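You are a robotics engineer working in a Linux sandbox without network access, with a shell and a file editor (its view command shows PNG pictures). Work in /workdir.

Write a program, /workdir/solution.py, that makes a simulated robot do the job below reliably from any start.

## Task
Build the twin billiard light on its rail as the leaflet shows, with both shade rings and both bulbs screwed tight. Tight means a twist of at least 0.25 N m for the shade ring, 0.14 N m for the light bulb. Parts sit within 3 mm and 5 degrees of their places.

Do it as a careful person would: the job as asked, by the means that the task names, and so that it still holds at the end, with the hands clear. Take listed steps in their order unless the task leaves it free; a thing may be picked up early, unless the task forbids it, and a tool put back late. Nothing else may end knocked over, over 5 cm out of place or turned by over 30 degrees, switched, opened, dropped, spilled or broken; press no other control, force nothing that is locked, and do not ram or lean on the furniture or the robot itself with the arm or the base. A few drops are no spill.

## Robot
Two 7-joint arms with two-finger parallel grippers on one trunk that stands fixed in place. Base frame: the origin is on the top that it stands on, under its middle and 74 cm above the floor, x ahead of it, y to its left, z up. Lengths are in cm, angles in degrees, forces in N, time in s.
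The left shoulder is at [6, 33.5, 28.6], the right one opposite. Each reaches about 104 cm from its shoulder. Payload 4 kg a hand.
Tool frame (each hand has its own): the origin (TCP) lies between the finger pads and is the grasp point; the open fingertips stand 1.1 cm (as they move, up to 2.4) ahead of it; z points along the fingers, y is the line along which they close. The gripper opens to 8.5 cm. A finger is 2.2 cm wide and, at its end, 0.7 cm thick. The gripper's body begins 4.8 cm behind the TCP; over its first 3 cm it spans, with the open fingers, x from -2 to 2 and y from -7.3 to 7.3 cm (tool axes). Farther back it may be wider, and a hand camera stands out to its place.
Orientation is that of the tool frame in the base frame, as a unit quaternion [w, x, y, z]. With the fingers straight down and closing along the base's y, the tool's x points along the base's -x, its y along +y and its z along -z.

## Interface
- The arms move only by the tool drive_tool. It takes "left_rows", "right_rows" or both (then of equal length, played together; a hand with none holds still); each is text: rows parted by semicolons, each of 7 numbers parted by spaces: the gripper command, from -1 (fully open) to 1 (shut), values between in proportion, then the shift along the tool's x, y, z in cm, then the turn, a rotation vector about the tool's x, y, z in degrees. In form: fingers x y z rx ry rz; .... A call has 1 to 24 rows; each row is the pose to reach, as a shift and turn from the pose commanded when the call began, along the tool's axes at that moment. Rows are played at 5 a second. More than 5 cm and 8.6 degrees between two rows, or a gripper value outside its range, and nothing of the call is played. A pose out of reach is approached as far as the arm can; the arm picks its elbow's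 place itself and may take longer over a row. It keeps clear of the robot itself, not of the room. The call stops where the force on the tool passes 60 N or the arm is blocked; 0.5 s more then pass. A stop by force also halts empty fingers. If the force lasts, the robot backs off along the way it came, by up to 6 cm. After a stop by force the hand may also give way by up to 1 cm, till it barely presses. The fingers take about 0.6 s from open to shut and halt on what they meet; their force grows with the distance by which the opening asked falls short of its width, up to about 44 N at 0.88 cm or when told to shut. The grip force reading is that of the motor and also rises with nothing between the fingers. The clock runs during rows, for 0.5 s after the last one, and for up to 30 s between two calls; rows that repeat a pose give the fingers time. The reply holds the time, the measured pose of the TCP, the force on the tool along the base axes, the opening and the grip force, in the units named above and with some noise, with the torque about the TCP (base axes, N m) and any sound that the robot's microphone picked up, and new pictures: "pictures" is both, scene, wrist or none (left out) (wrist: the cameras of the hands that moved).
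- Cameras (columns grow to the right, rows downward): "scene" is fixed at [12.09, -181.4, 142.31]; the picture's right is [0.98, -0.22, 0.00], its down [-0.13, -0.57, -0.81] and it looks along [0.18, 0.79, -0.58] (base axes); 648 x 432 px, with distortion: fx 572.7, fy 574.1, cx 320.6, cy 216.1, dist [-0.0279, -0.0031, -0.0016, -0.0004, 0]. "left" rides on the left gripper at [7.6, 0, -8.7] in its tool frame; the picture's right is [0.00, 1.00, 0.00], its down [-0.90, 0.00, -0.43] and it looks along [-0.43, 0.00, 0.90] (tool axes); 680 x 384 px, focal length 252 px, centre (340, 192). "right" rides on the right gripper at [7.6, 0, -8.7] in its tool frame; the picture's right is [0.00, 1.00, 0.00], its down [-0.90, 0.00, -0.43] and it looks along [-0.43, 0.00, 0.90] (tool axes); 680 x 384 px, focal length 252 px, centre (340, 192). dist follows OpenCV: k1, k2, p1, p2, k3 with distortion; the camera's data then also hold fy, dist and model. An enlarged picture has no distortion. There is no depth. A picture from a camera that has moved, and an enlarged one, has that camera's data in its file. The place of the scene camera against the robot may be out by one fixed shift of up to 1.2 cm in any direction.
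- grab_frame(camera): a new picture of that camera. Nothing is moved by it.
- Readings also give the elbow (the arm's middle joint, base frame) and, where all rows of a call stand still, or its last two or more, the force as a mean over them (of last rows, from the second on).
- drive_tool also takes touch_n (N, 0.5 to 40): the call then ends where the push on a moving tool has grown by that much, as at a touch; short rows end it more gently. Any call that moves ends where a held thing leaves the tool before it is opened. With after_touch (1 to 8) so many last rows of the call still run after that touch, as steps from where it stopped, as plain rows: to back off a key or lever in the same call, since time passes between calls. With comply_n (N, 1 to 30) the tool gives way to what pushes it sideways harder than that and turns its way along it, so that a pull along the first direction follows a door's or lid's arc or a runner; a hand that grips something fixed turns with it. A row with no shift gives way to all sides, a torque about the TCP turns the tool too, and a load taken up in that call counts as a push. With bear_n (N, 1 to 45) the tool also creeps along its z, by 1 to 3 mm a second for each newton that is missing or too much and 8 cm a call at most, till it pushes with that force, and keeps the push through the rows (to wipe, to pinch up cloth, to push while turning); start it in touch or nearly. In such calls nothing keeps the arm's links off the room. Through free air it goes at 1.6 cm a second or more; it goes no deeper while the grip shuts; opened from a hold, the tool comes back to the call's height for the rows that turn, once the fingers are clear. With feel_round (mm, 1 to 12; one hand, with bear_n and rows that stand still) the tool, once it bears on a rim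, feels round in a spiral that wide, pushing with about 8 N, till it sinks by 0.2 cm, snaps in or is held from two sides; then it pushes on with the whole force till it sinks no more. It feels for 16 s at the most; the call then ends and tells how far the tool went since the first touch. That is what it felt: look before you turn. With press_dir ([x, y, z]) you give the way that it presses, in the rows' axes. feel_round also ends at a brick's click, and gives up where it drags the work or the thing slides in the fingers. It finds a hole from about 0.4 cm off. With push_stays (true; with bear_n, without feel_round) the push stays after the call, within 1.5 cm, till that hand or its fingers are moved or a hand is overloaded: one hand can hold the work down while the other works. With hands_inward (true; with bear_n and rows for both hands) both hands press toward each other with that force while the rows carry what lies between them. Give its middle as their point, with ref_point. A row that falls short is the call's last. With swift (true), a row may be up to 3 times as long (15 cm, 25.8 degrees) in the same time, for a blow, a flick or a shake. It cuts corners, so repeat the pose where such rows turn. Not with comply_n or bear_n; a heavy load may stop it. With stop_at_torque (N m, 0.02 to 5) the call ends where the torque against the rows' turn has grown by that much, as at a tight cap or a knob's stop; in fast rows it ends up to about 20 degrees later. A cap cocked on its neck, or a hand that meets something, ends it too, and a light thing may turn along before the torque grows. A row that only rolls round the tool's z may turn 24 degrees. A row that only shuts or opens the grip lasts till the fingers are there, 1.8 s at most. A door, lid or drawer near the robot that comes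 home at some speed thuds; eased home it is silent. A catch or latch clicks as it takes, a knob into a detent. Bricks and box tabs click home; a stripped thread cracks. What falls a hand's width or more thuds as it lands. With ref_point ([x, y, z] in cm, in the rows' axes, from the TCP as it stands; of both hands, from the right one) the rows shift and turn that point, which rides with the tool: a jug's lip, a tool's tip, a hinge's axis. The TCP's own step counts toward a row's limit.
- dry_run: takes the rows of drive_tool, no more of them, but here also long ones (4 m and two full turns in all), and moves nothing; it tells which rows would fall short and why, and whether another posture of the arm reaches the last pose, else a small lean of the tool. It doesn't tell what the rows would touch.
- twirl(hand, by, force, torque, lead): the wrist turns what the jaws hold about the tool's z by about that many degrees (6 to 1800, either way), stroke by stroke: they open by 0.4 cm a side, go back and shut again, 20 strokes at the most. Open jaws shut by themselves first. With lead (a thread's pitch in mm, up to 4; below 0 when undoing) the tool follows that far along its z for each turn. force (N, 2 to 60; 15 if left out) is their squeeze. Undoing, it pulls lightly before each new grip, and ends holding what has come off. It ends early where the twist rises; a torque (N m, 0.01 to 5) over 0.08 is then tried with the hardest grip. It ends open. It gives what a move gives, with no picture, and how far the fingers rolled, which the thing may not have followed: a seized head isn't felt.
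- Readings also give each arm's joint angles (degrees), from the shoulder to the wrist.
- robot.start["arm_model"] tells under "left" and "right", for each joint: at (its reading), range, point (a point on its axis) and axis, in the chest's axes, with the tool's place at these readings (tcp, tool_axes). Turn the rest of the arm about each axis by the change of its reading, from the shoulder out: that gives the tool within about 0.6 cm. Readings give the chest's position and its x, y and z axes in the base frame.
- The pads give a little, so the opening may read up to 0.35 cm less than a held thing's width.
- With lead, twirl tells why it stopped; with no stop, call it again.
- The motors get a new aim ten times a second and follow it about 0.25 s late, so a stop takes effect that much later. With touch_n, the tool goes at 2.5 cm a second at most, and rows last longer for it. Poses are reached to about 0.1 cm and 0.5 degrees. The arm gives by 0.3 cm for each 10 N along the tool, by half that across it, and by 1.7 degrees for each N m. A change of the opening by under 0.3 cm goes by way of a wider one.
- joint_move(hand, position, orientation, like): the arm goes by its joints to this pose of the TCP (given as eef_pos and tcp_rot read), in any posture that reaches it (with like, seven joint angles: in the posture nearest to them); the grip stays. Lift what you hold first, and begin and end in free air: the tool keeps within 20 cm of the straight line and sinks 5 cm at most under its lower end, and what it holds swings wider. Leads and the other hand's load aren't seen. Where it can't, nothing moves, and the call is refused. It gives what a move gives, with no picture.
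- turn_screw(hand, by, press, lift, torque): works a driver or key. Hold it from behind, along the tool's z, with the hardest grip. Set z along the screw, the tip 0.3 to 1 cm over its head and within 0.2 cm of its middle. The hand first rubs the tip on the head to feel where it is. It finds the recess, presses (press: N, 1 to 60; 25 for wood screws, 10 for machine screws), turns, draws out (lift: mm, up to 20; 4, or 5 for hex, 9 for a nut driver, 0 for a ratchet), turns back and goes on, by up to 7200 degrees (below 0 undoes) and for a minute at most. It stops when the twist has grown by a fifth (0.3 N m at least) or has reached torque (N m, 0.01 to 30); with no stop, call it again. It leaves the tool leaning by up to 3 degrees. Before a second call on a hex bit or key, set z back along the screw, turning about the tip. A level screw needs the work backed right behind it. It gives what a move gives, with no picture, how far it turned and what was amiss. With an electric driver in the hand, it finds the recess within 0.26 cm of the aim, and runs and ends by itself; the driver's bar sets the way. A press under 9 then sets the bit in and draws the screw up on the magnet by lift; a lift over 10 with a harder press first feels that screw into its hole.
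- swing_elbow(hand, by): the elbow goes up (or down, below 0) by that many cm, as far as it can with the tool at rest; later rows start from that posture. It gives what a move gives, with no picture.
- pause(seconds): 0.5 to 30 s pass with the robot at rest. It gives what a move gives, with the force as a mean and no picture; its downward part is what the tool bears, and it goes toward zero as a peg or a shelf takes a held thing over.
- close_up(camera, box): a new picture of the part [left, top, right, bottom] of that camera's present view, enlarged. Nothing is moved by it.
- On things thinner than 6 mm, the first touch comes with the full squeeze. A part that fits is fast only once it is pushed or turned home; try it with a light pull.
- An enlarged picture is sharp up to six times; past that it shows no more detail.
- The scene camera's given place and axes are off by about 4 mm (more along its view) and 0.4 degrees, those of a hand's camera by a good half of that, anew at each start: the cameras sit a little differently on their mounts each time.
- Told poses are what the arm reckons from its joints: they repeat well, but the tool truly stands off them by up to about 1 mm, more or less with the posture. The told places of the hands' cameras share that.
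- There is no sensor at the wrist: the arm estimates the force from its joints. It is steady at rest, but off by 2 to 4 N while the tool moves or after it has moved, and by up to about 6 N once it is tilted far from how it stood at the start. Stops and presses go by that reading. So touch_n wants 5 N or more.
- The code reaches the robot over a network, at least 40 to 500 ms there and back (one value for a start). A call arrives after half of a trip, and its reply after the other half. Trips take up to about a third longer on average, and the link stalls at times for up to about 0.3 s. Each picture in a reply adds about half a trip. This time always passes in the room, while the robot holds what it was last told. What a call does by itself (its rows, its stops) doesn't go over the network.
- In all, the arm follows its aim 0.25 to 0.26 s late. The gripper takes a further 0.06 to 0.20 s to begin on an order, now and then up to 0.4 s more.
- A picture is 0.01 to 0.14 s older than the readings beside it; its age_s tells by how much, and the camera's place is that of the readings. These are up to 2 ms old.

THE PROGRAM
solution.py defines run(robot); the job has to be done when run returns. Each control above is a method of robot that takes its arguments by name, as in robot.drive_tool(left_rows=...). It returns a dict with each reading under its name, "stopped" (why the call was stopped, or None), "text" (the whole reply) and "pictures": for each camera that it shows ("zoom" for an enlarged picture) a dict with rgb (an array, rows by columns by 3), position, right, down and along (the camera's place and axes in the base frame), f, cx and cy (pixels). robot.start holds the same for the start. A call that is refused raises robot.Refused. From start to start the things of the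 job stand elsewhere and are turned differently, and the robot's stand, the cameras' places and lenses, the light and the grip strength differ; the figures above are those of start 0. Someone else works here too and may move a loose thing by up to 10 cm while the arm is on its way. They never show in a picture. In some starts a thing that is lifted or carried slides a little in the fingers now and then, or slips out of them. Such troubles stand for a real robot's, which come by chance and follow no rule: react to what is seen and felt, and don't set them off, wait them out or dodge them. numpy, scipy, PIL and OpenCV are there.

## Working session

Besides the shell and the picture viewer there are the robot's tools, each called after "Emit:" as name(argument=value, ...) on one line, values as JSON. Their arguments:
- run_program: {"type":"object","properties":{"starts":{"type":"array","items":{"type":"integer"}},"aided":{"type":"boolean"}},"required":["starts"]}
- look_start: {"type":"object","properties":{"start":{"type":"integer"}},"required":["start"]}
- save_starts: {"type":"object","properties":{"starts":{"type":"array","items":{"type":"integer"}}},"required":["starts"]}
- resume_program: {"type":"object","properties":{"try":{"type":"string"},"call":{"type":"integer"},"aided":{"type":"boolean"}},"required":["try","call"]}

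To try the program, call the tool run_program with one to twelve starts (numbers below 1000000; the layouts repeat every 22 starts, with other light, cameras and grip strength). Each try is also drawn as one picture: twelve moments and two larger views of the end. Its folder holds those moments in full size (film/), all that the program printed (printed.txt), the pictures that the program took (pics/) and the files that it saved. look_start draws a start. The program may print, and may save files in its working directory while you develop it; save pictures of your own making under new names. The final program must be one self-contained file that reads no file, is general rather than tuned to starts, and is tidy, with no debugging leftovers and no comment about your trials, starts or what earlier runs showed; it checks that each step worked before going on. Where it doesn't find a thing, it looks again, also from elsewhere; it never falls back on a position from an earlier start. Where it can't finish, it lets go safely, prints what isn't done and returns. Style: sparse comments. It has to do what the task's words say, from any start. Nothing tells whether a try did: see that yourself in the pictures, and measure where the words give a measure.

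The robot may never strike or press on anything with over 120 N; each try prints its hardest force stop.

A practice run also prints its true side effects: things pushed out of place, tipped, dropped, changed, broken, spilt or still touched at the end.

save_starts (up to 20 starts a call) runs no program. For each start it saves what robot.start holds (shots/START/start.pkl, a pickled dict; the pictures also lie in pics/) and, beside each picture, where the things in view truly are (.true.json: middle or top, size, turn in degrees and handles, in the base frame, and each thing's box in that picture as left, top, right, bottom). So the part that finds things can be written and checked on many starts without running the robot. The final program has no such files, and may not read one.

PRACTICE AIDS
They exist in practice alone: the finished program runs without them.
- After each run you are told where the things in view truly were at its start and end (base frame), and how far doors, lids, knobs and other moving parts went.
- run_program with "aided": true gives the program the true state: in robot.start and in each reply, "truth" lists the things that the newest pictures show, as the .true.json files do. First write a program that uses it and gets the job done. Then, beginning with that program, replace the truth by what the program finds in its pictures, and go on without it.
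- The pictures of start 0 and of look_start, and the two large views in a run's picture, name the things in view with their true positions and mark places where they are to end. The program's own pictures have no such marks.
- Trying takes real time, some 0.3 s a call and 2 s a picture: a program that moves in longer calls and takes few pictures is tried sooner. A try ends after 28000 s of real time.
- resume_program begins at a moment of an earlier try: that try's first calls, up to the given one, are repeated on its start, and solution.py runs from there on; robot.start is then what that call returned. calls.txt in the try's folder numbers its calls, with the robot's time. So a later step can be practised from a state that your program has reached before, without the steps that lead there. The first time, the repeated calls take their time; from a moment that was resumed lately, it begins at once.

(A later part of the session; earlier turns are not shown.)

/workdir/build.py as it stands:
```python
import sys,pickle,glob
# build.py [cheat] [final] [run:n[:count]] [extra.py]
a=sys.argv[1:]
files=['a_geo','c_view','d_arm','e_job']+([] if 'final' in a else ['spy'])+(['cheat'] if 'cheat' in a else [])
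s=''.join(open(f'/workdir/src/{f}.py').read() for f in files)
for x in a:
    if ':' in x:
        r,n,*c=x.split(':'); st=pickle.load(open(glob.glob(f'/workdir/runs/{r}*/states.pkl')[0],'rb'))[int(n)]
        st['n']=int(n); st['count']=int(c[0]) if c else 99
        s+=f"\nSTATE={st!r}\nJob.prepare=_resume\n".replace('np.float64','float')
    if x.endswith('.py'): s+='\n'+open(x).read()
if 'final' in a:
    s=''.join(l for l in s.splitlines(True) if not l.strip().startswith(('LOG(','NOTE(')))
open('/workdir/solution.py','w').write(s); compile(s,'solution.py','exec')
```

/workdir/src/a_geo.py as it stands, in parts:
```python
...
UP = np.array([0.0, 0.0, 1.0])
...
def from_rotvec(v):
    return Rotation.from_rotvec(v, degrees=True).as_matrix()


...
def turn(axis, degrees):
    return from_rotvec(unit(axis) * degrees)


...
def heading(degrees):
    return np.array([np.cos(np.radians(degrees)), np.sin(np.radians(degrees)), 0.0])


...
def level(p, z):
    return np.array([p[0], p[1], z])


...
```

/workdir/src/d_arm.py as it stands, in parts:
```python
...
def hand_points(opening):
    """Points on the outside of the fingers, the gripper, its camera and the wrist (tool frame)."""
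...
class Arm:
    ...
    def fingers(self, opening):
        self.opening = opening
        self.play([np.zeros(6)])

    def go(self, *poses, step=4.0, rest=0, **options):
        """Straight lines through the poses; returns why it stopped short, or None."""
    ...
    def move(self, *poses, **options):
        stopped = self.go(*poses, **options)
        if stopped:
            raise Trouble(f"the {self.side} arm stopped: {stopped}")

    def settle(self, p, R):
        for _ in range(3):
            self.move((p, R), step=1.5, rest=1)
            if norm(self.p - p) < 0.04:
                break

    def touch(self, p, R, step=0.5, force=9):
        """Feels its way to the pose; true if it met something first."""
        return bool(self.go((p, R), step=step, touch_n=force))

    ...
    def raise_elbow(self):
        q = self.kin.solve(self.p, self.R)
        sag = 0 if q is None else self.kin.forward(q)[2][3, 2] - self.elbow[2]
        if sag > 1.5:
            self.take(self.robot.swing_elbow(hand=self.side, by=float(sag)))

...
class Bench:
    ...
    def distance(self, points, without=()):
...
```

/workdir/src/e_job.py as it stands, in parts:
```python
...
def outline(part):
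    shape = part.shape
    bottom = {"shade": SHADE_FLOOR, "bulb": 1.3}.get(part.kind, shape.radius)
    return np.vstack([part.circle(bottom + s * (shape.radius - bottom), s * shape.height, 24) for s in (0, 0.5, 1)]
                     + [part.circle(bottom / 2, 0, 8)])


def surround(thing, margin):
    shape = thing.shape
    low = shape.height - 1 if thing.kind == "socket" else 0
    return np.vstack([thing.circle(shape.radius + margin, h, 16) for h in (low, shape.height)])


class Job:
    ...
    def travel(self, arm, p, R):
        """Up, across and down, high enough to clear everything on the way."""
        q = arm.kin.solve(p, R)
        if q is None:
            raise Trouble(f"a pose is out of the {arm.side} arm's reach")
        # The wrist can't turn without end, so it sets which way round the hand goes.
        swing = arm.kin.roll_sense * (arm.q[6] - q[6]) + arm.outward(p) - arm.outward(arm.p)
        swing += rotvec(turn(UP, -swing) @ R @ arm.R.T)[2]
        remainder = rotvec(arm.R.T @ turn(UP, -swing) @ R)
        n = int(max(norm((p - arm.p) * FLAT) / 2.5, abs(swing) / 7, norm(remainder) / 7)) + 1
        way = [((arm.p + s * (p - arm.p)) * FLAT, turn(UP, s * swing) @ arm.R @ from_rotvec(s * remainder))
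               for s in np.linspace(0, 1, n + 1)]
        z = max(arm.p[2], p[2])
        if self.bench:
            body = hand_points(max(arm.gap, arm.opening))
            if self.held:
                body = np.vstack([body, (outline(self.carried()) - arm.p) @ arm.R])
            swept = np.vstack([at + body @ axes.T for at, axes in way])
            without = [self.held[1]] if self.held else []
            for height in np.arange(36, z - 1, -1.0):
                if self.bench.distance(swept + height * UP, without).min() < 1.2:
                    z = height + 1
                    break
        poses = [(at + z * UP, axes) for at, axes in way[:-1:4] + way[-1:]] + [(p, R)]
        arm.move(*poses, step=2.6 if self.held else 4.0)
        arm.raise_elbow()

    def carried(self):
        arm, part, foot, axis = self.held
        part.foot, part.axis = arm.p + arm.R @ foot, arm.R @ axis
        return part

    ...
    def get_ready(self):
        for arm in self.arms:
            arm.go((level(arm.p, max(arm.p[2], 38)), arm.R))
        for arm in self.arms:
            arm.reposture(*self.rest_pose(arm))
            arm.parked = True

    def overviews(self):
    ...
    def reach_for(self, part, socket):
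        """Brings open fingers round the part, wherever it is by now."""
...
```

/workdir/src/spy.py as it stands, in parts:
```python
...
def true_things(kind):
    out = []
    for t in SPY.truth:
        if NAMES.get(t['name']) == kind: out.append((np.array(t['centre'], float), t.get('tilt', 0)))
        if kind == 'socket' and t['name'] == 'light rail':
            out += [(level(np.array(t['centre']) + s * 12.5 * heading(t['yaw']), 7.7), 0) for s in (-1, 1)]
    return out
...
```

```bash
cd /workdir; cat > lg <<'E'
#!/bin/bash
# lg run pattern before after
grep -m${5:-1} -B${3:-3} -A${4:-8} -- "$2" /workdir/runs/$1/log.txt | sed 's/drive //; s/  */ /g; s/\[ /[/g; s/stopped in //; s/; the commanded pose is now the measured one//; s/array//g' | cut -c1-${W:-230}
E
chmod +x lg; ./lg 017_start0 "choose gasket left" 0 6; echo; ./lg 017_start1 "left the tool" 4 6; echo; ./lg 017_start4 "left the tool" 4 6; python - <<'E'
import json,glob
for i in range(24):
    T={}
    for f in glob.glob(f'/workdir/shots/{i}/pics/*.true.json'):
        for t in json.load(open(f))['things']:
            if t['name'] not in('ribbed lamp collar','shade gasket','lamp shade','brass washer','shade ring','light bulb','light rail','lamp work board','teal t-shirt'): T[t['name'][-10:]]=(t.get('centre'),t.get('yaw'))
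    print(i,T)
E
```

```text
choose gasket left 2.06 [74.52 8.12 4.67] yaw -15 lean 15 [20. 61. 0. 56. 2. 48. -7.]
 124 t224 r [47.32 -42.23 37.95] q [-1 15 17 76 -4 90 5] F [0 0 0] g 6.98 0.0 
 125 t228 l [71.95 11.02 37.76] q [19 56 16 2 -14 108 -5] F [0 2 -1] g 6.98 0.1 
 126 t229 l [71.94 11.03 37.78] q [19 56 16 2 -14 108 -5] F [0 2 -1] g 6.98 0.0 
 127 t231 l [71.87 11.14 38.15] q [19 57 16 1 -14 108 -5] F [0 2 0] g 6.98 0.1 
SEARCH gasket [74.6 8.1 4.1] [(([74.6, 8.1, 4.4]), 0)]
choose gasket left 2.05 [74.52 8.12 4.72] yaw -15 lean 15 [20. 61. 0. 56. 2. 48. -7.]

measure around collar [0. 0. 0.] 0
 53 t111 l [68.06 1.87 5.66] q [26 59 3 57 -7 55 24] F [0 0 0] g 5.8 41.5 ('collar', (68.2, 1.7, 3.6), 0)
 54 t112 l [68.08 1.96 8.63] q [26 57 3 56 -7 58 23] F [0 1 -2] g 5.8 41.5 ('collar', (68.2, 1.8, 6.6), 0) IN [-0.16 0.03 2.03]
measure lifted collar [-0.02 -0.09 0.03] 0
 56 t115 l [65.69 3.9 17.11] q [26 48 3 59 -6 63 21] F [0 0 0] g 0.0 30.2 STOP row 7 (left hand): the held thing left the tool ('collar', (68.3, 2.2, 3.6), 0) IN [0.64 -0.48 13.84]
 57 t117 l [65.69 3.78 16.99] q [26 48 3 59 -6 63 21] F [-1 -1 0] g 7.0 0.1 
 58 t118 l [65.66 3.87 20.91] q [26 46 3 55 -6 69 20] F [0 0 -1] g 7.0 0.1 
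SEARCH collar [68.22 1.89 4.67] [(([68.3, 2.2, 3.6]), 0)]
choose collar left 1.65 [68.19 2.31 5.56] yaw -45 lean 10 [25. 59. 0. 57. -4. 54. 23.]
 61 t121 l [68.25 2.28 13.04] q [25 54 2 53 -6 63 23] F [0 0 0] g 7.0 0.0 
measure hover collar [0. 0. 0.] 0

 104 t192 r [44.11 -16.97 4.38] q [19 37 -5 112 6 31 31] F [-1 1 2] g 1.05 43.5 ('gasket', (42.1, -15.8, 2.0), 1)
 105 t194 r [44.17 -16.95 7.35] q [18 34 -6 111 6 36 32] F [0 0 0] g 1.05 44.0 ('gasket', (42.1, -15.8, 5.0), 1) IN [-0.05 -2.37 2.35]
 106 close ('gasket', (42.1, -15.8, 4.9), 1)
measure lifted gasket [-0.06 -0.12 -0.07] 1
 107 t196 r [41.96 -14.83 15.88] q [21 23 -8 107 4 50 26] F [0 1 0] g 0.0 31.5 STOP row 7 (right hand): the held thing left the tool ('gasket', (34.4, -31.6, 4.1), 131)
 108 t198 r [42.14 -15.01 15.87] q [21 24 -7 107 4 50 26] F [0 -1 -1] g 7.04 0.1 
 109 t199 r [42.11 -14.99 19.92] q [20 20 -8 104 3 57 26] F [0 -1 -1] g 7.04 0.0 
SEARCH gasket [42.1 -15.8 4.65] [(([34.4, -31.6, 4.1]), 131)]
FIT 111 gasket 1
choose gasket left 2.04 [74.52 8.12 4.67] yaw -15 lean 15 [20. 61. 0. 56. 2. 48. -7.]
 112 t206 r [46.79 -42.12 38.04] q [-4 14 13 76 -3 90 4] F [0 0 -1] g 7.04 0.0 
0 {'ht leaflet': ([27.5, 29.6, 13.3], 44.0)}
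1 {'ht leaflet': ([36.9, 33.2, 13.3], 41.0)}
2 {'lisher lid': ([2.9, 83.5, 33.1], None), 'ishing pad': ([2.8, 83.4, 25.6], None), 'l polisher': ([2.5, 83.1, 25.4], 135.0)}
3 {'ht leaflet': ([34.3, 32.9, 13.3], 43.0)}
4 {'ht leaflet': ([29.0, 28.3, 13.3], 41.0)}
5 {'her switch': ([-2.8, 66.5, 21.0], None)}
6 {'ht leaflet': ([24.9, 24.8, 13.3], 46.0)}
7 {'ht leaflet': ([22.8, 22.9, 13.3], 45.0)}
8 {'ht leaflet': ([25.0, 22.5, 13.3], 34.0)}
9 {'ht leaflet': ([30.7, 28.6, 13.3], 56.0)}
10 {}
11 {'ht leaflet': ([32.1, 29.2, 13.3], 32.0)}
12 {'ht leaflet': ([23.2, 21.1, 13.3], 48.0)}
13 {'ht leaflet': ([24.8, 21.8, 13.3], 31.0)}
14 {}
15 {'ht leaflet': ([28.3, 24.5, 13.3], 35.0)}
16 {}
17 {'lisher lid': ([2.9, 83.5, 33.1], None)}
18 {'ht leaflet': ([24.8, 19.5, 13.3], 46.0)}
19 {'ht leaflet': ([24.5, 23.6, 13.3], 42.0)}
20 {'ht leaflet': ([33.5, 29.1, 13.3], 51.0)}
21 {'ht leaflet': ([35.2, 30.0, 13.3], 42.0)}
22 {'ht leaflet': ([27.5, 29.8, 13.3], 43.0)}
23 {'ht leaflet': ([36.9, 33.2, 13.3], 41.0)}
```

```bash
cd /workdir && python - <<'E'
s=open('src/e_job.py').read()
i=s.index("        way = [((arm.p + s"); j=s.index("        arm.raise_elbow()\n\n    def carried")
s=s[:i]+'''        shares = np.linspace(0, 1, n + 1)
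        way = arm.p + np.outer(shares, p - arm.p)
        axes = [turn(UP, s * swing) @ arm.R @ from_rotvec(s * remainder) for s in shares]
        if self.bench:
            body = hand_points(max(arm.gap, arm.opening))
            if self.held:
                body = np.vstack([body, (outline(self.carried()) - arm.p) @ arm.R])
            rises = np.arange(0, 26, 0.5)
            for at, there in zip(way, axes):
                room = self.bench.distance(at + body @ there.T + rises[:, None, None] * UP,
                                           [self.held[1]] if self.held else []).min(1)
                at[2] += np.max(rises[room < 1.2] + 0.5, initial=0)
            way[:, 2] = arch(way[:, 2])
        arm.move(*zip(way, axes), (p, R), step=2.8 if self.held else 4.2)
'''+s[j:]
s=s.replace('''def surround(''','''def arch(heights):
    """The lowest path without dips that stays over these heights."""
    top = np.array(heights)
    for i in range(len(top)):
        for j in range(i + 2, len(top)):
            top[i:j + 1] = np.maximum(top[i:j + 1], np.linspace(top[i], top[j], j - i + 1))
    return top


def surround(''')
open('src/e_job.py','w').write(s)
E
python build.py cheat
```

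```text
(no output)
```

Emit:
run_program(starts=[1,4,5,6], aided=true)

```text
start 1: the program ran to its end; ended at 1051 s after 365 calls; force stops 0; side effects: none; picture: runs/018_start1/film.png
truly, at the start (base frame, cm): ribbed lamp collar middle [49.1, -17.3, 3.6], turned 135.0 degrees; shade gasket middle [42.8, -23.7, 4.4], turned 135.0 degrees; lamp shade middle [21.6, -20.2, 4.7], turned 135.0 degrees; brass washer middle [36.4, -30.1, 4.3], turned 135.0 degrees; ribbed lamp collar middle [68.2, 1.8, 3.6], turned 135.0 degrees; shade gasket middle [74.6, 8.1, 4.4], turned 135.0 degrees; lamp shade middle [71.1, 29.3, 4.7], turned 135.0 degrees; brass washer middle [81.0, 14.5, 4.3], turned 135.0 degrees; shade ring middle [30.1, -36.4, 2.4], turned 135.0 degrees; light bulb middle [55.9, -10.6, 6.0], turned 135.0 degrees; shade ring middle [87.3, 20.9, 2.4], turned 135.0 degrees; light bulb middle [61.5, -5.0, 6.0], turned 135.0 degrees; light rail middle [46.7, 4.2, 6.2], turned 45.0 degrees; billiard light leaflet middle [36.9, 33.2, 13.3], turned 41.0 degrees; lamp work board middle [50.6, 0.4, 2.3], turned 45.0 degrees
truly, at the end (base frame, cm): ribbed lamp collar middle [37.9, -4.6, 6.6], turned 150.0 degrees; shade gasket middle [37.9, -4.6, 8.7], turned 128.0 degrees; lamp shade middle [37.9, -4.6, 12.0], turned 132.0 degrees; brass washer middle [37.8, -4.6, 9.3], turned 152.0 degrees; ribbed lamp collar middle [55.6, 13.1, 6.6], turned 150.0 degrees; shade gasket middle [55.6, 13.1, 8.7], turned 116.0 degrees; lamp shade middle [55.6, 13.0, 12.0], turned 137.0 degrees; brass washer middle [55.5, 13.0, 9.3], turned 148.0 degrees; shade ring middle [37.8, -4.6, 10.2], turned 149.0 degrees; light bulb middle [37.8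, -4.6, 12.2], turned 150.0 degrees; shade ring middle [55.5, 13.1, 10.2], turned 134.0 degrees; light bulb middle [55.5, 13.1, 12.2], turned 135.0 degrees; billiard light leaflet middle [36.9, 33.2, 13.3], turned 41.0 degrees; teal t-shirt middle [43.8, 67.7, 3.5], its own corners (two of the hem, then the upper outer ends) [[46.4, 73.7, 0.1], [46.1, 66.8, 0.1], [35.6, 61.0, 0.1], [39.4, 68.8, 0.1]], the middle of its top edge [41.2, 68.1, 7.7], 17% lying open
done ['collar', 'collar', 'gasket', 'gasket', 'shade', 'shade', 'washer', 'washer', 'ring', 'ring', 'bulb', 'bulb']

start 4: the program ran to its end; ended at 1035 s after 362 calls; force stops 0; side effects: none; picture: runs/018_start4/film.png
truly, at the start (base frame, cm): ribbed lamp collar middle [49.1, -17.3, 3.6], turned 135.0 degrees; shade gasket middle [42.8, -23.7, 4.4], turned 135.0 degrees; lamp shade middle [21.6, -20.2, 4.7], turned 135.0 degrees; brass washer middle [36.4, -30.1, 4.3], turned 135.0 degrees; ribbed lamp collar middle [68.2, 1.8, 3.6], turned 135.0 degrees; shade gasket middle [74.6, 8.1, 4.4], turned 135.0 degrees; lamp shade middle [71.1, 29.3, 4.7], turned 135.0 degrees; brass washer middle [81.0, 14.5, 4.3], turned 135.0 degrees; shade ring middle [30.1, -36.4, 2.4], turned 135.0 degrees; light bulb middle [55.9, -10.6, 6.0], turned 135.0 degrees; shade ring middle [87.3, 20.9, 2.4], turned 135.0 degrees; light bulb middle [61.5, -4.9, 6.0], turned 135.0 degrees; billiard light leaflet middle [29.0, 28.3, 13.3], turned 41.0 degrees; light rail middle [46.7, 4.2, 6.2], turned 45.0 degrees; lamp work board middle [50.6, 0.4, 2.3], turned 45.0 degrees
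truly, at the end (base frame, cm): ribbed lamp collar middle [37.9, -4.6, 6.6], turned 150.0 degrees; shade gasket middle [37.8, -4.6, 8.7], turned 123.0 degrees; lamp shade middle [37.8, -4.7, 12.0], turned 131.0 degrees; brass washer middle [37.8, -4.6, 9.3], turned 152.0 degrees; ribbed lamp collar middle [55.6, 13.0, 6.6], turned 150.0 degrees; shade gasket middle [55.5, 13.0, 8.7], turned 118.0 degrees; lamp shade middle [55.5, 13.0, 12.0], turned 138.0 degrees; brass washer middle [55.5, 13.1, 9.3], turned 148.0 degrees; shade ring middle [37.8, -4.6, 10.2], turned 151.0 degrees; light bulb middle [37.8, -4.6, 12.2], turned 151.0 degrees; shade ring middle [55.5, 13.1, 10.2], turned 134.0 degrees; light bulb middle [55.5, 13.1, 12.2], turned 135.0 degrees; billiard light leaflet middle [29.0, 28.3, 13.3], turned 41.0 degrees; teal t-shirt middle [43.8, 67.7, 3.5], its own corners (two of the hem, then the upper outer ends) [[46.4, 73.7, 0.1], [46.1, 66.8, 0.1], [35.6, 61.0, 0.1], [39.4, 68.8, 0.1]], the middle of its top edge [41.2, 68.1, 7.7], 17% lying open
done ['collar', 'collar', 'gasket', 'gasket', 'shade', 'shade', 'washer', 'washer', 'ring', 'ring', 'bulb', 'bulb']

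start 5: the program ran to its end; ended at 999 s after 398 calls; force stops 0; side effects: none; picture: runs/018_start5/film.png
truly, at the start (base frame, cm): ribbed lamp collar middle [49.1, -17.3, 3.6], turned 135.0 degrees; shade gasket middle [42.8, -23.7, 4.4], turned 135.0 degrees; lamp shade middle [21.6, -20.2, 4.7], turned 135.0 degrees; brass washer middle [36.4, -30.1, 4.3], turned 135.0 degrees; ribbed lamp collar middle [68.2, 1.8, 3.6], turned 135.0 degrees; shade gasket middle [74.6, 8.1, 4.4], turned 135.0 degrees; lamp shade middle [71.1, 29.3, 4.7], turned 135.0 degrees; brass washer middle [81.0, 14.5, 4.3], turned 135.0 degrees; shade ring middle [30.1, -36.4, 2.4], turned 135.0 degrees; light bulb middle [55.9, -10.6, 6.0], turned 135.0 degrees; shade ring middle [87.3, 20.9, 2.4], turned 135.0 degrees; light bulb middle [61.5, -5.0, 6.0], turned 135.0 degrees; teal t-shirt middle [43.8, 67.7, 3.5], its own corners (two of the hem, then the upper outer ends) [[46.4, 73.7, 0.1], [46.1, 66.8, 0.1], [35.6, 61.0, 0.1], [39.4, 68.7, 0.1]], the middle of its top edge [41.2, 68.1, 7.7], 17% lying open; lamp work board middle [50.6, 0.4, 2.3], turned 45.0 degrees; polisher switch middle [-2.8, 66.5, 21.0], turned to -24.0 degrees (shut -24.0, open 24.0); light rail middle [46.7, 4.2, 6.2], turned 45.0 degrees
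truly, at the end (base frame, cm): ribbed lamp collar middle [37.8, -4.6, 6.6], turned 150.0 degrees; lamp shade middle [37.9, -4.6, 12.0], turned 132.0 degrees; brass washer middle [37.8, -4.5, 9.3], turned 166.0 degrees; ribbed lamp collar middle [55.5, 13.1, 6.6], turned 150.0 degrees; shade gasket middle [55.5, 13.0, 8.7], turned 134.0 degrees; lamp shade middle [55.5, 13.0, 12.0], turned 137.0 degrees; brass washer middle [55.5, 13.1, 9.3], turned 149.0 degrees; shade ring middle [37.8, -4.6, 10.2], turned 153.0 degrees; light bulb middle [37.8, -4.6, 12.2], turned 150.0 degrees; shade ring middle [55.5, 13.1, 10.2], turned 136.0 degrees; light bulb middle [55.5, 13.1, 12.2], turned 135.0 degrees; teal t-shirt middle [43.8, 67.7, 3.5], its own corners (two of the hem, then the upper outer ends) [[46.4, 73.7, 0.1], [46.1, 66.8, 0.1], [35.6, 61.0, 0.1], [39.4, 68.7, 0.1]], the middle of its top edge [41.2, 68.1, 7.7], 17% lying open
truly, parts that move: polisher switch turns from -24 (shut) to 24 (open) degrees: -24 at the start, -24 to -24 on the way, -24 at the end
done ['collar', 'collar', 'gasket', 'gasket', 'shade', 'shade', 'washer', 'washer', 'ring', 'ring', 'bulb', 'bulb']

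start 6: the program ran to its end; ended at 347 s after 216 calls; force stops 0; side effects: none; picture: runs/018_start6/film.png
truly, at the start (base frame, cm): ribbed lamp collar middle [49.1, -17.3, 3.6], turned 135.0 degrees; shade gasket middle [42.8, -23.7, 4.4], turned 135.0 degrees; lamp shade middle [21.6, -20.2, 4.7], turned 135.0 degrees; brass washer middle [36.4, -30.1, 4.3], turned 135.0 degrees; ribbed lamp collar middle [68.2, 1.8, 3.6], turned 135.0 degrees; shade gasket middle [74.6, 8.1, 4.4], turned 135.0 degrees; lamp shade middle [71.1, 29.3, 4.7], turned 135.0 degrees; brass washer middle [81.0, 14.5, 4.3], turned 135.0 degrees; shade ring middle [30.1, -36.4, 2.4], turned 135.0 degrees; light bulb middle [55.9, -10.6, 6.0], turned 135.0 degrees; shade ring middle [87.3, 20.9, 2.4], turned 135.0 degrees; light bulb middle [61.5, -5.0, 6.0], turned 135.0 degrees; light rail middle [46.7, 4.2, 6.2], turned 45.0 degrees; billiard light leaflet middle [24.9, 24.8, 13.3], turned 46.0 degrees; lamp work board middle [50.6, 0.4, 2.3], turned 45.0 degrees
truly, at the end (base frame, cm): ribbed lamp collar middle [37.8, -4.7, 6.6], turned 150.0 degrees; shade gasket middle [37.9, -4.6, 8.8], turned 121.0 degrees; lamp shade middle [21.6, -20.2, 4.7], turned 135.0 degrees; brass washer middle [36.4, -30.1, 4.3], turned 135.0 degrees; ribbed lamp collar middle [55.6, 13.0, 6.6], turned 151.0 degrees; shade gasket middle [61.8, 21.8, 3.9], turned 95.0 degrees; lamp shade middle [55.6, 13.2, 11.5], turned 134.0 degrees; brass washer middle [81.0, 14.5, 4.3], turned 135.0 degrees; shade ring middle [30.1, -36.4, 2.4], turned 135.0 degrees; light bulb middle [55.9, -10.6, 6.0], turned 135.0 degrees; shade ring middle [87.3, 20.9, 2.4], turned 135.0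 degrees; light bulb middle [61.5, -5.0, 6.0], turned 135.0 degrees; billiard light leaflet middle [24.9, 24.8, 13.3], turned 46.0 degrees; teal t-shirt middle [43.8, 67.7, 3.5], its own corners (two of the hem, then the upper outer ends) [[46.4, 73.7, 0.1], [46.1, 66.8, 0.1], [35.6, 61.0, 0.1], [39.4, 68.8, 0.1]], the middle of its top edge [41.2, 68.1, 7.7], 17% lying open
gasket: the left arm stopped: stopped in row 11 (left hand): the held thing left the tool; the commanded pose is now the measured one
done ['collar', 'collar', 'gasket', 'gasket']
```

```bash
cd /workdir; ./lg 018_start6 "left the tool" 4 4; python - <<'E'
import re,glob,numpy as np
for f in sorted(glob.glob('/workdir/runs/01[78]*/log.txt')):
    print(f[14:25])
    for l in open(f):
        m=re.match(r'measure (\w+) (\w+) \[(.*)\] (\d+)',l)
        if m:
            v=np.array(m[3].split(),float)
            if np.linalg.norm(v)>.25 or int(m[4])>2: print('   ',m[1],m[2],v,m[4])
        elif 'MISSING' in l: print('   ',l.strip()[:100])
E
grep -h "^put" runs/018_start1/log.txt runs/018_start4/log.txt | cut -c4-50 | tr '\n' ';'; grep -h twirl runs/018_start[14]/log.txt | sed 's/  */ /g' | cut -c1-110
```

```text
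 140 t240 l [74.51 8.12 4.73] q [24 61 7 56 -6 48 -2] F [0 2 0] g 5.73 0.0 
 141 t241 l [74.51 8.12 4.73] q [24 61 7 56 -6 48 -2] F [0 2 0] g 5.73 0.4 
 142 t242 l [74.51 8.12 4.74] q [24 61 7 56 -6 48 -2] F [0 2 0] g 5.73 6.5 
 143 t243 l [74.51 8.12 4.74] q [24 61 7 56 -6 48 -2] F [0 2 0] g 5.73 6.4 
 144 t244 l [74.6 8.06 7.51] q [24 59 8 55 -6 51 -2] F [-1 -1 -2] g 5.47 0.4 STOP row 1 (left hand): the held thing left the tool ('gasket', (74.6, 8.0, 6.7), 2)
 145 t246 l [74.45 8.2 7.14] q [24 59 8 56 -6 50 -2] F [-1 -1 -1] g 5.57 0.0 
 146 t247 l [66.48 8.81 7.34] q [26 49 7 77 -6 39 -4] F [-1 2 0] g 5.57 0.0 
 147 t248 l [66.62 8.85 4.2 ] q [26 52 7 78 -6 35 -4] F [-1 1 0] g 5.57 0.0 
 148 t249 l [66.61 8.85 4.23] q [26 52 7 78 -6 35 -4] F [-2 1 -1] g 6.94 0.0 
017_start0/
017_start1/
017_start2/
017_start4/
018_start1/
    lifted shade [-0.23 -0.08 -0.08] 2
    lifted shade [ 0.23  0.13 -0.22] 2
    seated ring [ 0.  0. -1.] 0
    seated ring [ 0.  0. -1.] 0
    seated bulb [ 0.  0. -1.] 0
    seated bulb [ 0.  0. -1.] 0
018_start4/
    lifted shade [-0.3   0.2  -0.14] 2
    lifted shade [ 0.38  0.19 -0.19] 2
    seated ring [ 0.  0. -1.] 0
    seated ring [ 0.  0. -1.] 0
    seated bulb [ 0.  0. -1.] 0
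    seated bulb [ 0.  0. -1.] 0
018_start5/
    seated gasket [0.04 0.04 1.35] 16
    measure hover gasket MISSING [(array([74.5,  8.2,  4.4]), 0)]
    lifted shade [-0.31  0.11 -0.25] 2
    lifted shade [ 0.3   0.11 -0.12] 2
    seated ring [ 0.  0. -1.] 0
    seated ring [ 0.  0. -1.] 0
    seated bulb [ 0.  0. -1.] 0
    seated bulb [ 0.  0. -1.] 0
018_start6/
    measure around collar MISSING [(array([48.3, -9.6,  3.6]), 0)]
    measure hover collar MISSING [(array([48.3, -9.6,  3.6]), 0)]
    measure hover gasket MISSING [(array([74.6,  8.1,  4.4]), 0)]
    seated shade [ 0.06  0.16 -0.5 ] 0
    seated shade [ 0.06  0.16 -0.5 ] 0
    seated shade [ 0.06  0.16 -0.5 ] 0
 collar False [55.54 13.02  4.7 ]; collar False [37.84 -4.64  4.71]; gasket False [37.9  -4.64 10.64]; gasket False [55.56 13.04 10.52]; shade False [55.54 13.09  8.96]; shade False [37.82 -4.56  8.97]; washer False [37.81 -4.66  9.92]; washer False [55.57 13.03  9.84]; ring False [55.48 13.09 10.51]; ring False [37.87 -4.59 10.51]; bulb True [37.78 -4.53  9.4 ]; bulb False [55.49 13.04  9.37]; collar False [55.53 13.14  4.73]; collar False [37.85 -4.6   4.72]; gasket False [37.91 -4.54 10.63]; gasket False [55.54 13.08 10.57]; shade False [55.49 13.09  8.94]; shade False [37.85 -4.59  8.98]; washer False [37.79 -4.65  9.97]; washer False [55.51 13.01  9.9 ]; ring False [55.53 13.06 10.49]; ring False [37.9  -4.54 10.49]; bulb False [37.83 -4.55  9.34]; bulb False [55.57 13.17  9.35]; 266 t531 twirl l [55.55 13.12 12.27] q [ -5 51 -51 82 41 66 171] F [ 0 0 -1] g 6.72 0.0 920.0 ('ring', (55.5,
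 267 t585 twirl l [55.56 13.1 12.06] q [ 2 46 -35 82 28 61 109] F [-1 0 1] g 6.64 0.0 502.0 STOP the twist at 
 299 t703 twirl r [37.91 -4.69 12.52] q [ 83 43 66 108 -46 61 -175] F [0 1 0] g 6.61 0.0 940.0 ('ring', (37.8,
 300 t757 twirl r [37.83 -4.56 12.29] q [ 70 33 41 108 -29 50 -106] F [0 0 1] g 6.64 0.1 501.0 STOP the twist 
 328 t868 twirl r [37.77 -4.57 14.57] q [ 85 42 71 107 -46 65 -175] F [0 0 3] g 6.33 0.0 940.0 ('bulb', (37.8,
 329 t894 twirl r [37.86 -4.64 14.58] q [ 70 30 41 107 -25 52 -100] F [-1 0 1] g 6.27 0.1 119.0 STOP the twist
 359 t1012 twirl l [55.54 13.1 14.53] q [ -5 50 -53 81 41 69 170] F [-2 0 1] g 6.36 0.1 920.0 ('bulb', (55.5, 
 360 t1039 twirl l [55.5 13.08 14.41] q [ 2 44 -36 81 27 63 108] F [0 0 0] g 6.33 0.1 143.0 STOP the twist at 
 264 t521 twirl l [55.56 13.09 12.35] q [ -4 51 -50 82 41 66 171] F [ 2 -1 1] g 6.73 0.1 920.0 ('collar', (55.
 265 t574 twirl l [55.52 13.03 12.02] q [ 3 46 -35 82 28 61 109] F [ 2 1 -1] g 6.63 0.0 501.0 STOP the twist a
 297 t692 twirl r [37.86 -4.59 12.43] q [ 84 44 68 107 -46 63 -176] F [1 0 0] g 6.73 0.0 940.0 ('ring', (37.8,
 298 t744 twirl r [37.82 -4.57 12.21] q [ 68 33 40 106 -27 51 -107] F [2 0 0] g 6.63 0.0 501.0 STOP the twist 
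 327 t856 twirl r [37.87 -4.56 14.51] q [ 85 43 72 106 -46 66 -175] F [ 1 -1 0] g 6.2 0.1 940.0 ('bulb', (37.8
 328 t882 twirl r [37.82 -4.51 14.49] q [ 70 31 41 106 -25 53 -99] F [ 1 -1 0] g 6.23 0.0 119.0 STOP the twist
 356 t996 twirl l [55.56 13.1 14.61] q [ -5 50 -53 80 41 70 171] F [ 1 -1 -1] g 6.32 0.0 920.0 ('bulb', (55.5,
 357 t1023 twirl l [55.51 13.06 14.56] q [ 2 44 -36 81 28 64 110] F [ 0 -1 0] g 6.32 0.1 143.0 STOP the twist 
```

```bash
cd /workdir && for r in 007 008 009 010; do echo == $r; grep -v snap runs/${r}_start3/printed.txt | sed 's/  */ /g; s/q \[[^]]*\]//; s/err \[[^]]*\]//; s/M \[[^]]*\]//' | cut -c1-130 | head -14; done; ./lg 018_start6 "row 11" 5 3
```

```text
== 007
fingers 7.2 right t 55.1 [37.89 -4.54 15.66]  F [-0.6 -1.2 -0.8]  gap 7.2 0.2 None
fingers 5.45 right t 60.4 [ 42.82 -23.65 5.69]  F [-0.8 -0.3 1.2]  gap 5.79 13.6 None
lift right t 61.5 [ 42.83 -23.64 6.35]  F [-0.1 0. -0.1]  gap 5.6 5.9 stopped in row 3 (right hand): the held thing left the tool;
fingers 7.2 right t 64.6 [ 42.83 -23.63 6.52]  F [-0.8 -0.4 -0.2]  gap 7.28 0.0 None
fingers 0 right t 68.3 [ 42.82 -23.72 5.05]  F [-1. -1. -0.3]  gap 5.79 35.9 None
lift right t 70.4 [ 42.77 -23.66 7.95]  F [-0.2 -1.2 -1.2]  gap 2.85 35.8 None
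fingers 7.2 right t 73.8 [ 42.8 -23.67 6.86]  F [-0.3 -0.9 0.7]  gap 7.23 0.0 None
fingers 5.45 right t 76.8 [ 42.42 -23.51 5.17]  F [-3.6 2.5 -1. ]  gap 5.52 2.1 None
lift right t 78.4 [ 43.14 -23.85 8.43]  F [-1.1 0. -1.4]  gap 5.44 0.0 None
lift right t 79.5 [ 42.82 -23.78 15.04]  F [-1.2 -0.8 -0.3]  gap 5.44 0.0 None
over right t 83.2 [37.85 -4.61 12.37]  F [-0.9 -0.8 0.6]  gap 5.44 0.0 None
down right t 86.3 [37.91 -4.54 10.5 ]  F [-0.1 -1.8 3.3]  gap 5.44 0.1 stopped in row 11 (right hand): the force on the tool chang
fingers 7.2 right t 87.3 [37.92 -4.62 10.47]  F [-0.5 -0.3 0.2]  gap 7.23 0.0 None
above shade right t 90.5 [ 24.7 -20.35 19.73]  F [-0.2 0.3 -0.4]  gap 7.23 0.0 None
== 008
grip 5.65 58.5 5.24 5.79 2.3 [([42.8, -23.7, 4.5], [5.8, 5.8, 0.5], 4)]
 up 59.3 5.46 5.76 1.1 [([42.8, -23.7, 4.6], [5.8, 5.8, 0.5], 4)]
 up 60.2 5.62 5.73 0.4 [([42.8, -23.7, 4.6], [5.8, 5.8, 0.5], 4)]
 up 61.0 5.83 5.73 0.7 [([42.8, -23.7, 4.6], [5.8, 5.8, 0.5], 4)]
 up 61.8 6.03 5.73 0.9 [([42.8, -23.7, 4.6], [5.8, 5.8, 0.5], 4)]
 up 62.6 6.27 5.73 1.1 [([42.8, -23.7, 4.6], [5.8, 5.8, 0.5], 4)]
 wait 65.2 6.25 5.79 6.2 [([42.8, -23.7, 4.6], [5.8, 5.8, 0.5], 4)]
 open 68.4 5.58 6.64 0.1 [([42.9, -23.7, 4.4], [5.8, 5.8, 0.5], 0)]
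grip 5.55 71.3 5.2 5.76 6.2 [([42.8, -23.7, 4.4], [5.8, 5.8, 0.5], 0)]
 up 72.1 5.4 5.73 4.3 [([42.9, -23.7, 4.5], [5.8, 5.8, 0.5], 1)]
 up 72.9 5.59 5.73 4.5 [([42.9, -23.6, 4.5], [5.8, 5.8, 0.5], 1)]
 up 73.7 5.8 5.73 3.6 [([42.9, -23.6, 4.5], [5.8, 5.8, 0.5], 2)]
 up 74.5 6.01 5.73 3.5 [([42.9, -23.6, 4.6], [5.8, 5.8, 0.5], 2)]
 up 75.3 6.23 5.68 3.0 [([42.8, -23.7, 4.5], [5.8, 5.8, 0.5], 2)]
== 009
grip 5.65 1.5 4.89 5.76 2.1 [([42.8, -23.7, 4.5], 4)] ahead 0.39 | up 6.41 5.73 0.8 [([42.8, -23.7, 5.7], 3)] ahead 0.71 |
grip 5.6 1.5 4.92 5.76 13.8 [([42.8, -23.7, 4.4], 0)] ahead 0.52 | up 6.38 5.63 0.4 ): the held thing left the tool; [([42.8, -23.
grip 5.55 1.5 4.93 5.76 4.9 [([42.7, -23.7, 4.4], 0)] ahead 0.53 | up 6.45 5.6 1.2 ): the held thing left the tool; [([42.8, -23.7
grip 5.5 1.5 4.9 5.76 7.2 [([42.7, -23.7, 4.5], 2)] ahead 0.4 | up 6.38 5.52 0.1 ): the held thing left the tool; [([42.7, -23.7, 
grip 5.4 1.5 4.89 5.76 13.1 [([42.7, -23.8, 4.4], 1)] ahead 0.49 | up 6.43 5.73 0.0 ): the held thing left the tool; [([42.7, -23.
grip 5.65 3 4.87 5.76 3.7 [([42.8, -23.8, 4.5], 4)] ahead 0.37 | up 7.98 5.63 0.7 [([42.8, -23.8, 7.2], 4)] ahead 0.78 |
grip 5.6 3 4.85 5.76 4.4 [([42.7, -23.7, 4.4], 0)] ahead 0.45 | up 8.0 5.63 0.7 ): the held thing left the tool; [([42.7, -23.8, 7
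grip 5.5 3 4.82 5.76 9.6 [([42.7, -23.7, 4.5], 4)] ahead 0.32 | up 7.91 5.84 0.1 ): the held thing left the tool; [([42.9, -23.7, 
grip 5.3 3 4.97 5.76 17.0 [([42.9, -23.7, 4.5], 1)] ahead 0.47 | up 7.71 5.44 0.0 ): the held thing left the tool; [([43.0, -23.7,
grip 5.7 2 4.98 5.79 1.6 [([42.9, -23.7, 4.5], 3)] ahead 0.48 | up 7.0 5.73 0.8 [([42.9, -23.7, 6.3], 4)] ahead 0.7 |
 open 11.4 6.64 0.0 [([37.8, -4.6, 8.8], 0)] ahead 2.6
== 010
grip 5.68 5.76 1.7 tilt 1 ahead 0.15 |up 5.73 0.7 tilt 0 ahead 0.49 |tight 5.73 0.3 tilt 0 ahead 0.55 |sw 5.73 0.4 tilt 2 ahead 0.
grip 5.35 5.76 0.8 tilt 1 ahead 0.1 |up 5.73 0.5 tilt 1 ahead 0.33 |tight 5.25 0.6 tilt 1 ahead 1.07 |sw 5.41 0.1 tilt 36 ahead 4.
grip 5.0 5.73 0.0 tilt 9 ahead 2.59 |up 5.73 0.0 tilt 34 ahead 4.71 |tight 4.99 0.1 tilt 34 ahead 4.68 |sw 4.99 0.1 tilt 34 ahead 
grip 4.6 5.73 0.1 tilt 11 ahead 2.68 |up 5.73 0.0 tilt 32 ahead 4.91 |tight 4.61 0.0 tilt 32 ahead 4.87 |sw 4.61 0.1 tilt 32 ahead
grip -5.3 5.73 0.0 tilt 9 ahead 2.59 |up+ 5.31 0.1 tilt 31 ahead 4.79 |sw 5.31 0.0 tilt 31 ahead 4.75 |sw 5.31 0.0 tilt 31 ahead 4
grip -5.0 5.73 0.1 tilt 9 ahead 2.57 |up+ 4.99 0.1 tilt 30 ahead 4.82 |sw 4.99 0.1 tilt 30 ahead 4.86 |sw 4.99 0.1 tilt 30 ahead 4
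grip -4.6 5.73 0.1 tilt 11 ahead 2.79 |up+ 4.61 0.2 tilt 30 ahead 4.94 |sw 4.61 0.0 tilt 30 ahead 4.97 |sw 4.61 0.1 tilt 30 ahead 
grip 5.2 5.73 0.1 tilt 9 ahead 2.69 |up 5.73 0.1 tilt 30 ahead 4.96 |tight 5.2 0.0 tilt 30 ahead 4.92 |up 5.2 0.1 tilt 30 ahead 12
 open 6.0 0.0 tilt 30 ahead 20.98
 open 6.0 0.0 tilt 30 ahead 20.98
measure around gasket [0. 0. 0.] 0
 173 t286 l [66.56 11.09 4.35] q [24 60 11 57 -10 64 -14] F [1 1 1] g 1.12 33.6 ('gasket', (66.5, 8.7, 2.0), 0)
 174 t288 l [66.56 11.12 7.34] q [24 58 11 56 -10 67 -14] F [-1 0 -1] g 1.12 33.5 ('gasket', (66.5, 8.8, 5.0), 0) IN [-0.06 2.32 2.34]
 175 close ('gasket', (66.5, 8.8, 4.9), 0)
measure lifted gasket [-0.1 0.07 -0.09] 0
 176 t291 l [55.35 15.03 15.52] q [25 37 8 83 -6 60 -4] F [0 1 0] g 0.0 25.6 STOP row 11 (left hand): the held thing left the tool ('gasket', (61.8, 21.8, 3.9), 135)
 177 t292 l [55.36 15.02 15.47] q [25 37 8 83 -6 60 -4] F [0 2 1] g 7.01 0.1 
 178 t293 l [55.35 15.02 19.52] q [25 34 8 80 -5 66 -4] F [-1 2 0] g 7.01 0.0 
SEARCH gasket [66.5 8.8 4.65] [(([61.8, 21.8, 3.9]), 135)]
```

```bash
cd /workdir && cat > dev/x1.py <<'E'
def _build(self):
    self.get_ready(); self.survey(self.overviews())
    for part in [t for t in self.bench.parts if t.kind == 'gasket']:
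        socket = min(self.bench.sockets, key=lambda s: norm(s.foot - part.foot)); home = part.foot.copy()
        def st(tag):
            c, t = min(true_things('gasket'), key=lambda t: norm(t[0] - arm.p))
            print(f"{tag} g{arm.gap} f{arm.squeeze:.0f} {(c - arm.p) @ arm.R} t{t} z{c[2]}", end=' | '); return c, t
        for step in (0.15, 0.4, 1.0, 3.0, 0.15, 0.4, 1.0, 3.0):
            arm, grasp, on = self.reach_for(part, socket); R = grasp.R
            if on:
                print('\nstep', step, end=' ')
                arm.fingers(0.0); p = arm.p
                s = arm.go((p + 2.4 * UP, R), step=step); st('up' + ('!' if s else ''))
                s = arm.go((p + 2.4 * UP + 8 * heading(135), R), step=2); c, t = st('side' + ('!' if s else ''))
                arm.touch(level(arm.p, 4.3), R, step=0.5)
                arm.fingers(6.9); c, t = st('open'); arm.go((arm.p + 4 * UP, R))
                if t > 8: break
                part.foot = c - .25 * UP
                arm, grasp, on = self.reach_for(part, socket); R = grasp.R
            arm.fingers(0.0); p = arm.p
            arm.go((p + 4 * UP, R), step=1)
            s = arm.go(*[(p + z * UP, R) for z in (12, 4, 12, 4)], step=2.8); c, t = st('wave' + ('!' if s else ''))
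            if s: break
            d = arm.p - c
            arm.go((level(home + d, arm.p[2]), R), step=2); arm.settle(level(home, 4.6) + d, R); arm.fingers(1.8); arm.go((arm.p + 3 * UP, R))
            c, t = min(true_things('gasket'), key=lambda t: norm(t[0] - arm.p)); part.foot = c - .25 * UP
            if t > 8: print('tilted', t); break
Job.build = _build
E
python build.py cheat dev/x1.py
```

```text
(no output)
```

Emit:
run_program(starts=[7], aided=true)

```text
start 7: the program ran to its end; ended at 92 s after 43 calls; force stops 0; side effects: none; picture: runs/019_start7/film.png
truly, at the start (base frame, cm): ribbed lamp collar middle [49.1, -17.3, 3.6], turned 135.0 degrees; shade gasket middle [42.8, -23.7, 4.4], turned 135.0 degrees; lamp shade middle [21.6, -20.2, 4.7], turned 135.0 degrees; brass washer middle [36.4, -30.1, 4.3], turned 135.0 degrees; ribbed lamp collar middle [68.2, 1.8, 3.6], turned 135.0 degrees; shade gasket middle [74.6, 8.1, 4.4], turned 135.0 degrees; lamp shade middle [71.1, 29.3, 4.7], turned 135.0 degrees; brass washer middle [81.0, 14.5, 4.3], turned 135.0 degrees; shade ring middle [30.1, -36.4, 2.4], turned 135.0 degrees; light bulb middle [55.9, -10.6, 6.0], turned 135.0 degrees; shade ring middle [87.3, 20.9, 2.4], turned 135.0 degrees; light bulb middle [61.5, -5.0, 6.0], turned 135.0 degrees; light rail middle [46.7, 4.2, 6.2], turned 45.0 degrees; billiard light leaflet middle [22.8, 22.9, 13.3], turned 45.0 degrees; lamp work board middle [50.6, 0.4, 2.3], turned 45.0 degrees
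truly, at the end (base frame, cm): ribbed lamp collar middle [44.3, -13.5, 3.6], turned 130.0 degrees; shade gasket middle [37.2, -18.0, 3.9], turned 151.0 degrees; lamp shade middle [17.0, -14.3, 4.7], turned 131.0 degrees; brass washer middle [30.7, -25.1, 4.3], turned 130.0 degrees; ribbed lamp collar middle [65.1, 3.7, 3.6], turned 129.0 degrees; shade gasket middle [70.9, 9.9, 4.0], turned 116.0 degrees; lamp shade middle [70.6, 30.8, 4.7], turned 129.0 degrees; brass washer middle [78.9, 15.1, 4.3], turned 129.0 degrees; shade ring middle [24.1, -31.2, 2.4], turned 131.0 degrees; light bulb middle [51.8, -7.5, 6.0], turned 129.0 degrees; shade ring middle [86.0, 20.7, 2.4], turned 129.0 degrees; light bulb middle [57.8, -2.3, 6.0], turned 130.0 degrees; teal t-shirt middle [43.8, 67.7, 3.5], its own corners (two of the hem, then the upper outer ends) [[46.4, 73.7, 0.1], [46.1, 66.8, 0.1], [35.6, 61.0, 0.1], [39.4, 68.8, 0.1]], the middle of its top edge [41.2, 68.1, 7.7], 17% lying open; billiard light leaflet middle [22.8, 22.9, 13.3], turned 45.0 degrees

step 0.15 up! g4.71 f25 [-0.14 -0.    0.61] t3 z4.6 | side g3.0 f18 [-0.12  0.06  1.92] t5 z5.0 | open g6.93 f0 [ 0.07 -0.01  2.95] t48 z3.9 | wave g0.0 f20 [-0.14  1.21  6.75] t48 z4.0 | tilted 48
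done []
```

```bash
cd /workdir && W=200 ./lg 019_start7 "measure around" 0 8; tail -8 runs/019_start7/log.txt | sed 's/  */ /g' | cut -c1-150
```

```text
measure around gasket [0. 0. 0.] 0
 21 t48 r [42.81 -23.66 4.56] q [8 34 -9 119 11 27 -10] F [0 0 1] g 5.73 26.0 ('gasket', (42.8, -23.7, 4.4), 1)
 22 t50 r [42.84 -23.67 5.21] q [7 34 -10 118 11 29 -10] F [-1 0 -2] g 4.71 24.9 STOP row 8 (right hand): the held thing left the tool ('gasket', (42.7, -23.7, 4.6), 3) (' board', (50.6, 0.3, 2.3), 0)
 23 t52 r [37.19 -18. 6.92] q [19 29 -9 124 10 28 -20] F [-1 -1 1] g 3.0 17.6 ('collar', (44.3, -13.5, 3.6), 0) ('gasket', (37.1, -18.1, 5.0), 5) ('shade', (17.0, -14.3, 4.7), 0)
 24 t54 r [37.15 -18.02 6.85] q [19 29 -9 124 10 28 -20] F [-1 -1 0] g 2.88 25.1 STOP row 3 (right hand): the force on the tool changed by as much as was asked; the commanded pose now lies on the row'
 25 t55 r [37.13 -18.01 6.85] q [19 29 -9 124 10 28 -20] F [-1 -1 0] g 6.93 0.1 ('gasket', (37.2, -18.0, 3.9), 48)
 26 t56 r [37.16 -17.96 10.85] q [17 24 -11 121 7 36 -18] F [-1 -1 0] g 6.93 0.0 ('gasket', (37.2, -18.0, 3.9), 46)
choose gasket left 2.67 [74.52 8.1 4.67] yaw 0 lean 15 [22. 62. 0. 54. 7. 50. -26.]
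 27 t61 r [46.52 -42.23 38.09] q [-11 14 2 77 0 89 1] F [1 0 0] g 6.93 0.1 
 36 t76 drive l [69.89 10.59 6.71] q [ 22 64 10 44 -9 73 -75] F [-2 0 2] g 0.0 20.3 ('gasket', (70.9, 9.9, 4.0), 48)
 37 t78 drive l [69.84 10.57 10.72] q [ 22 62 10 41 -9 78 -76] F [-2 -1 1] g 0.0 20.4 
 38 t81 drive l [69.89 10.59 10.75] q [ 22 61 10 42 -9 77 -76] F [-3 1 -1] g 0.0 20.0 
 39 t83 drive l [73.6 8.81 10.7 ] q [ 21 73 10 15 -10 92 -78] F [-2 0 0] g 0.0 21.3 
 40 t84 drive l [73.56 8.8 11.36] q [ 21 73 10 14 -10 93 -78] F [-2 -1 0] g 0.0 20.9 
 41 t85 drive l [73.56 8.8 11.36] q [ 21 73 10 14 -10 93 -78] F [-2 -1 0] g 1.8 0.0 
 42 t87 drive l [73.47 8.85 14.33] q [ 20 76 11 2 -10 102 -80] F [-3 0 1] g 1.8 0.1 
 43 t92 drive l [47.34 42.22 38.2 ] q [-10 15 5 75 -1 90 2] F [-3 1 1] g 1.8 0.0 
```

```bash
cd /workdir; python - <<'E'
s=open('dev/x1.py').read()
s=s.replace("(0.15, 0.4, 1.0, 3.0, 0.15, 0.4, 1.0, 3.0)","(3,3,1.5,3,1.5,3,3)")
s=s.replace("""s = arm.go((p + 2.4 * UP, R), step=step); st('up' + ('!' if s else ''))
""","""s = arm.go((p + 2.9 * UP, R), step=step); c, t = st('up' + ('!' if s else ''))
                if c[2] < 5.3:
                    arm.fingers(6.9); st('open'); arm.go((arm.p + 4 * UP, R)); break
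""").replace("p + 2.4 * UP + 8","p + 2.9 * UP + 8")
open('dev/x1.py','w').write(s)
E
python build.py cheat dev/x1.py
```

```text
(no output)
```

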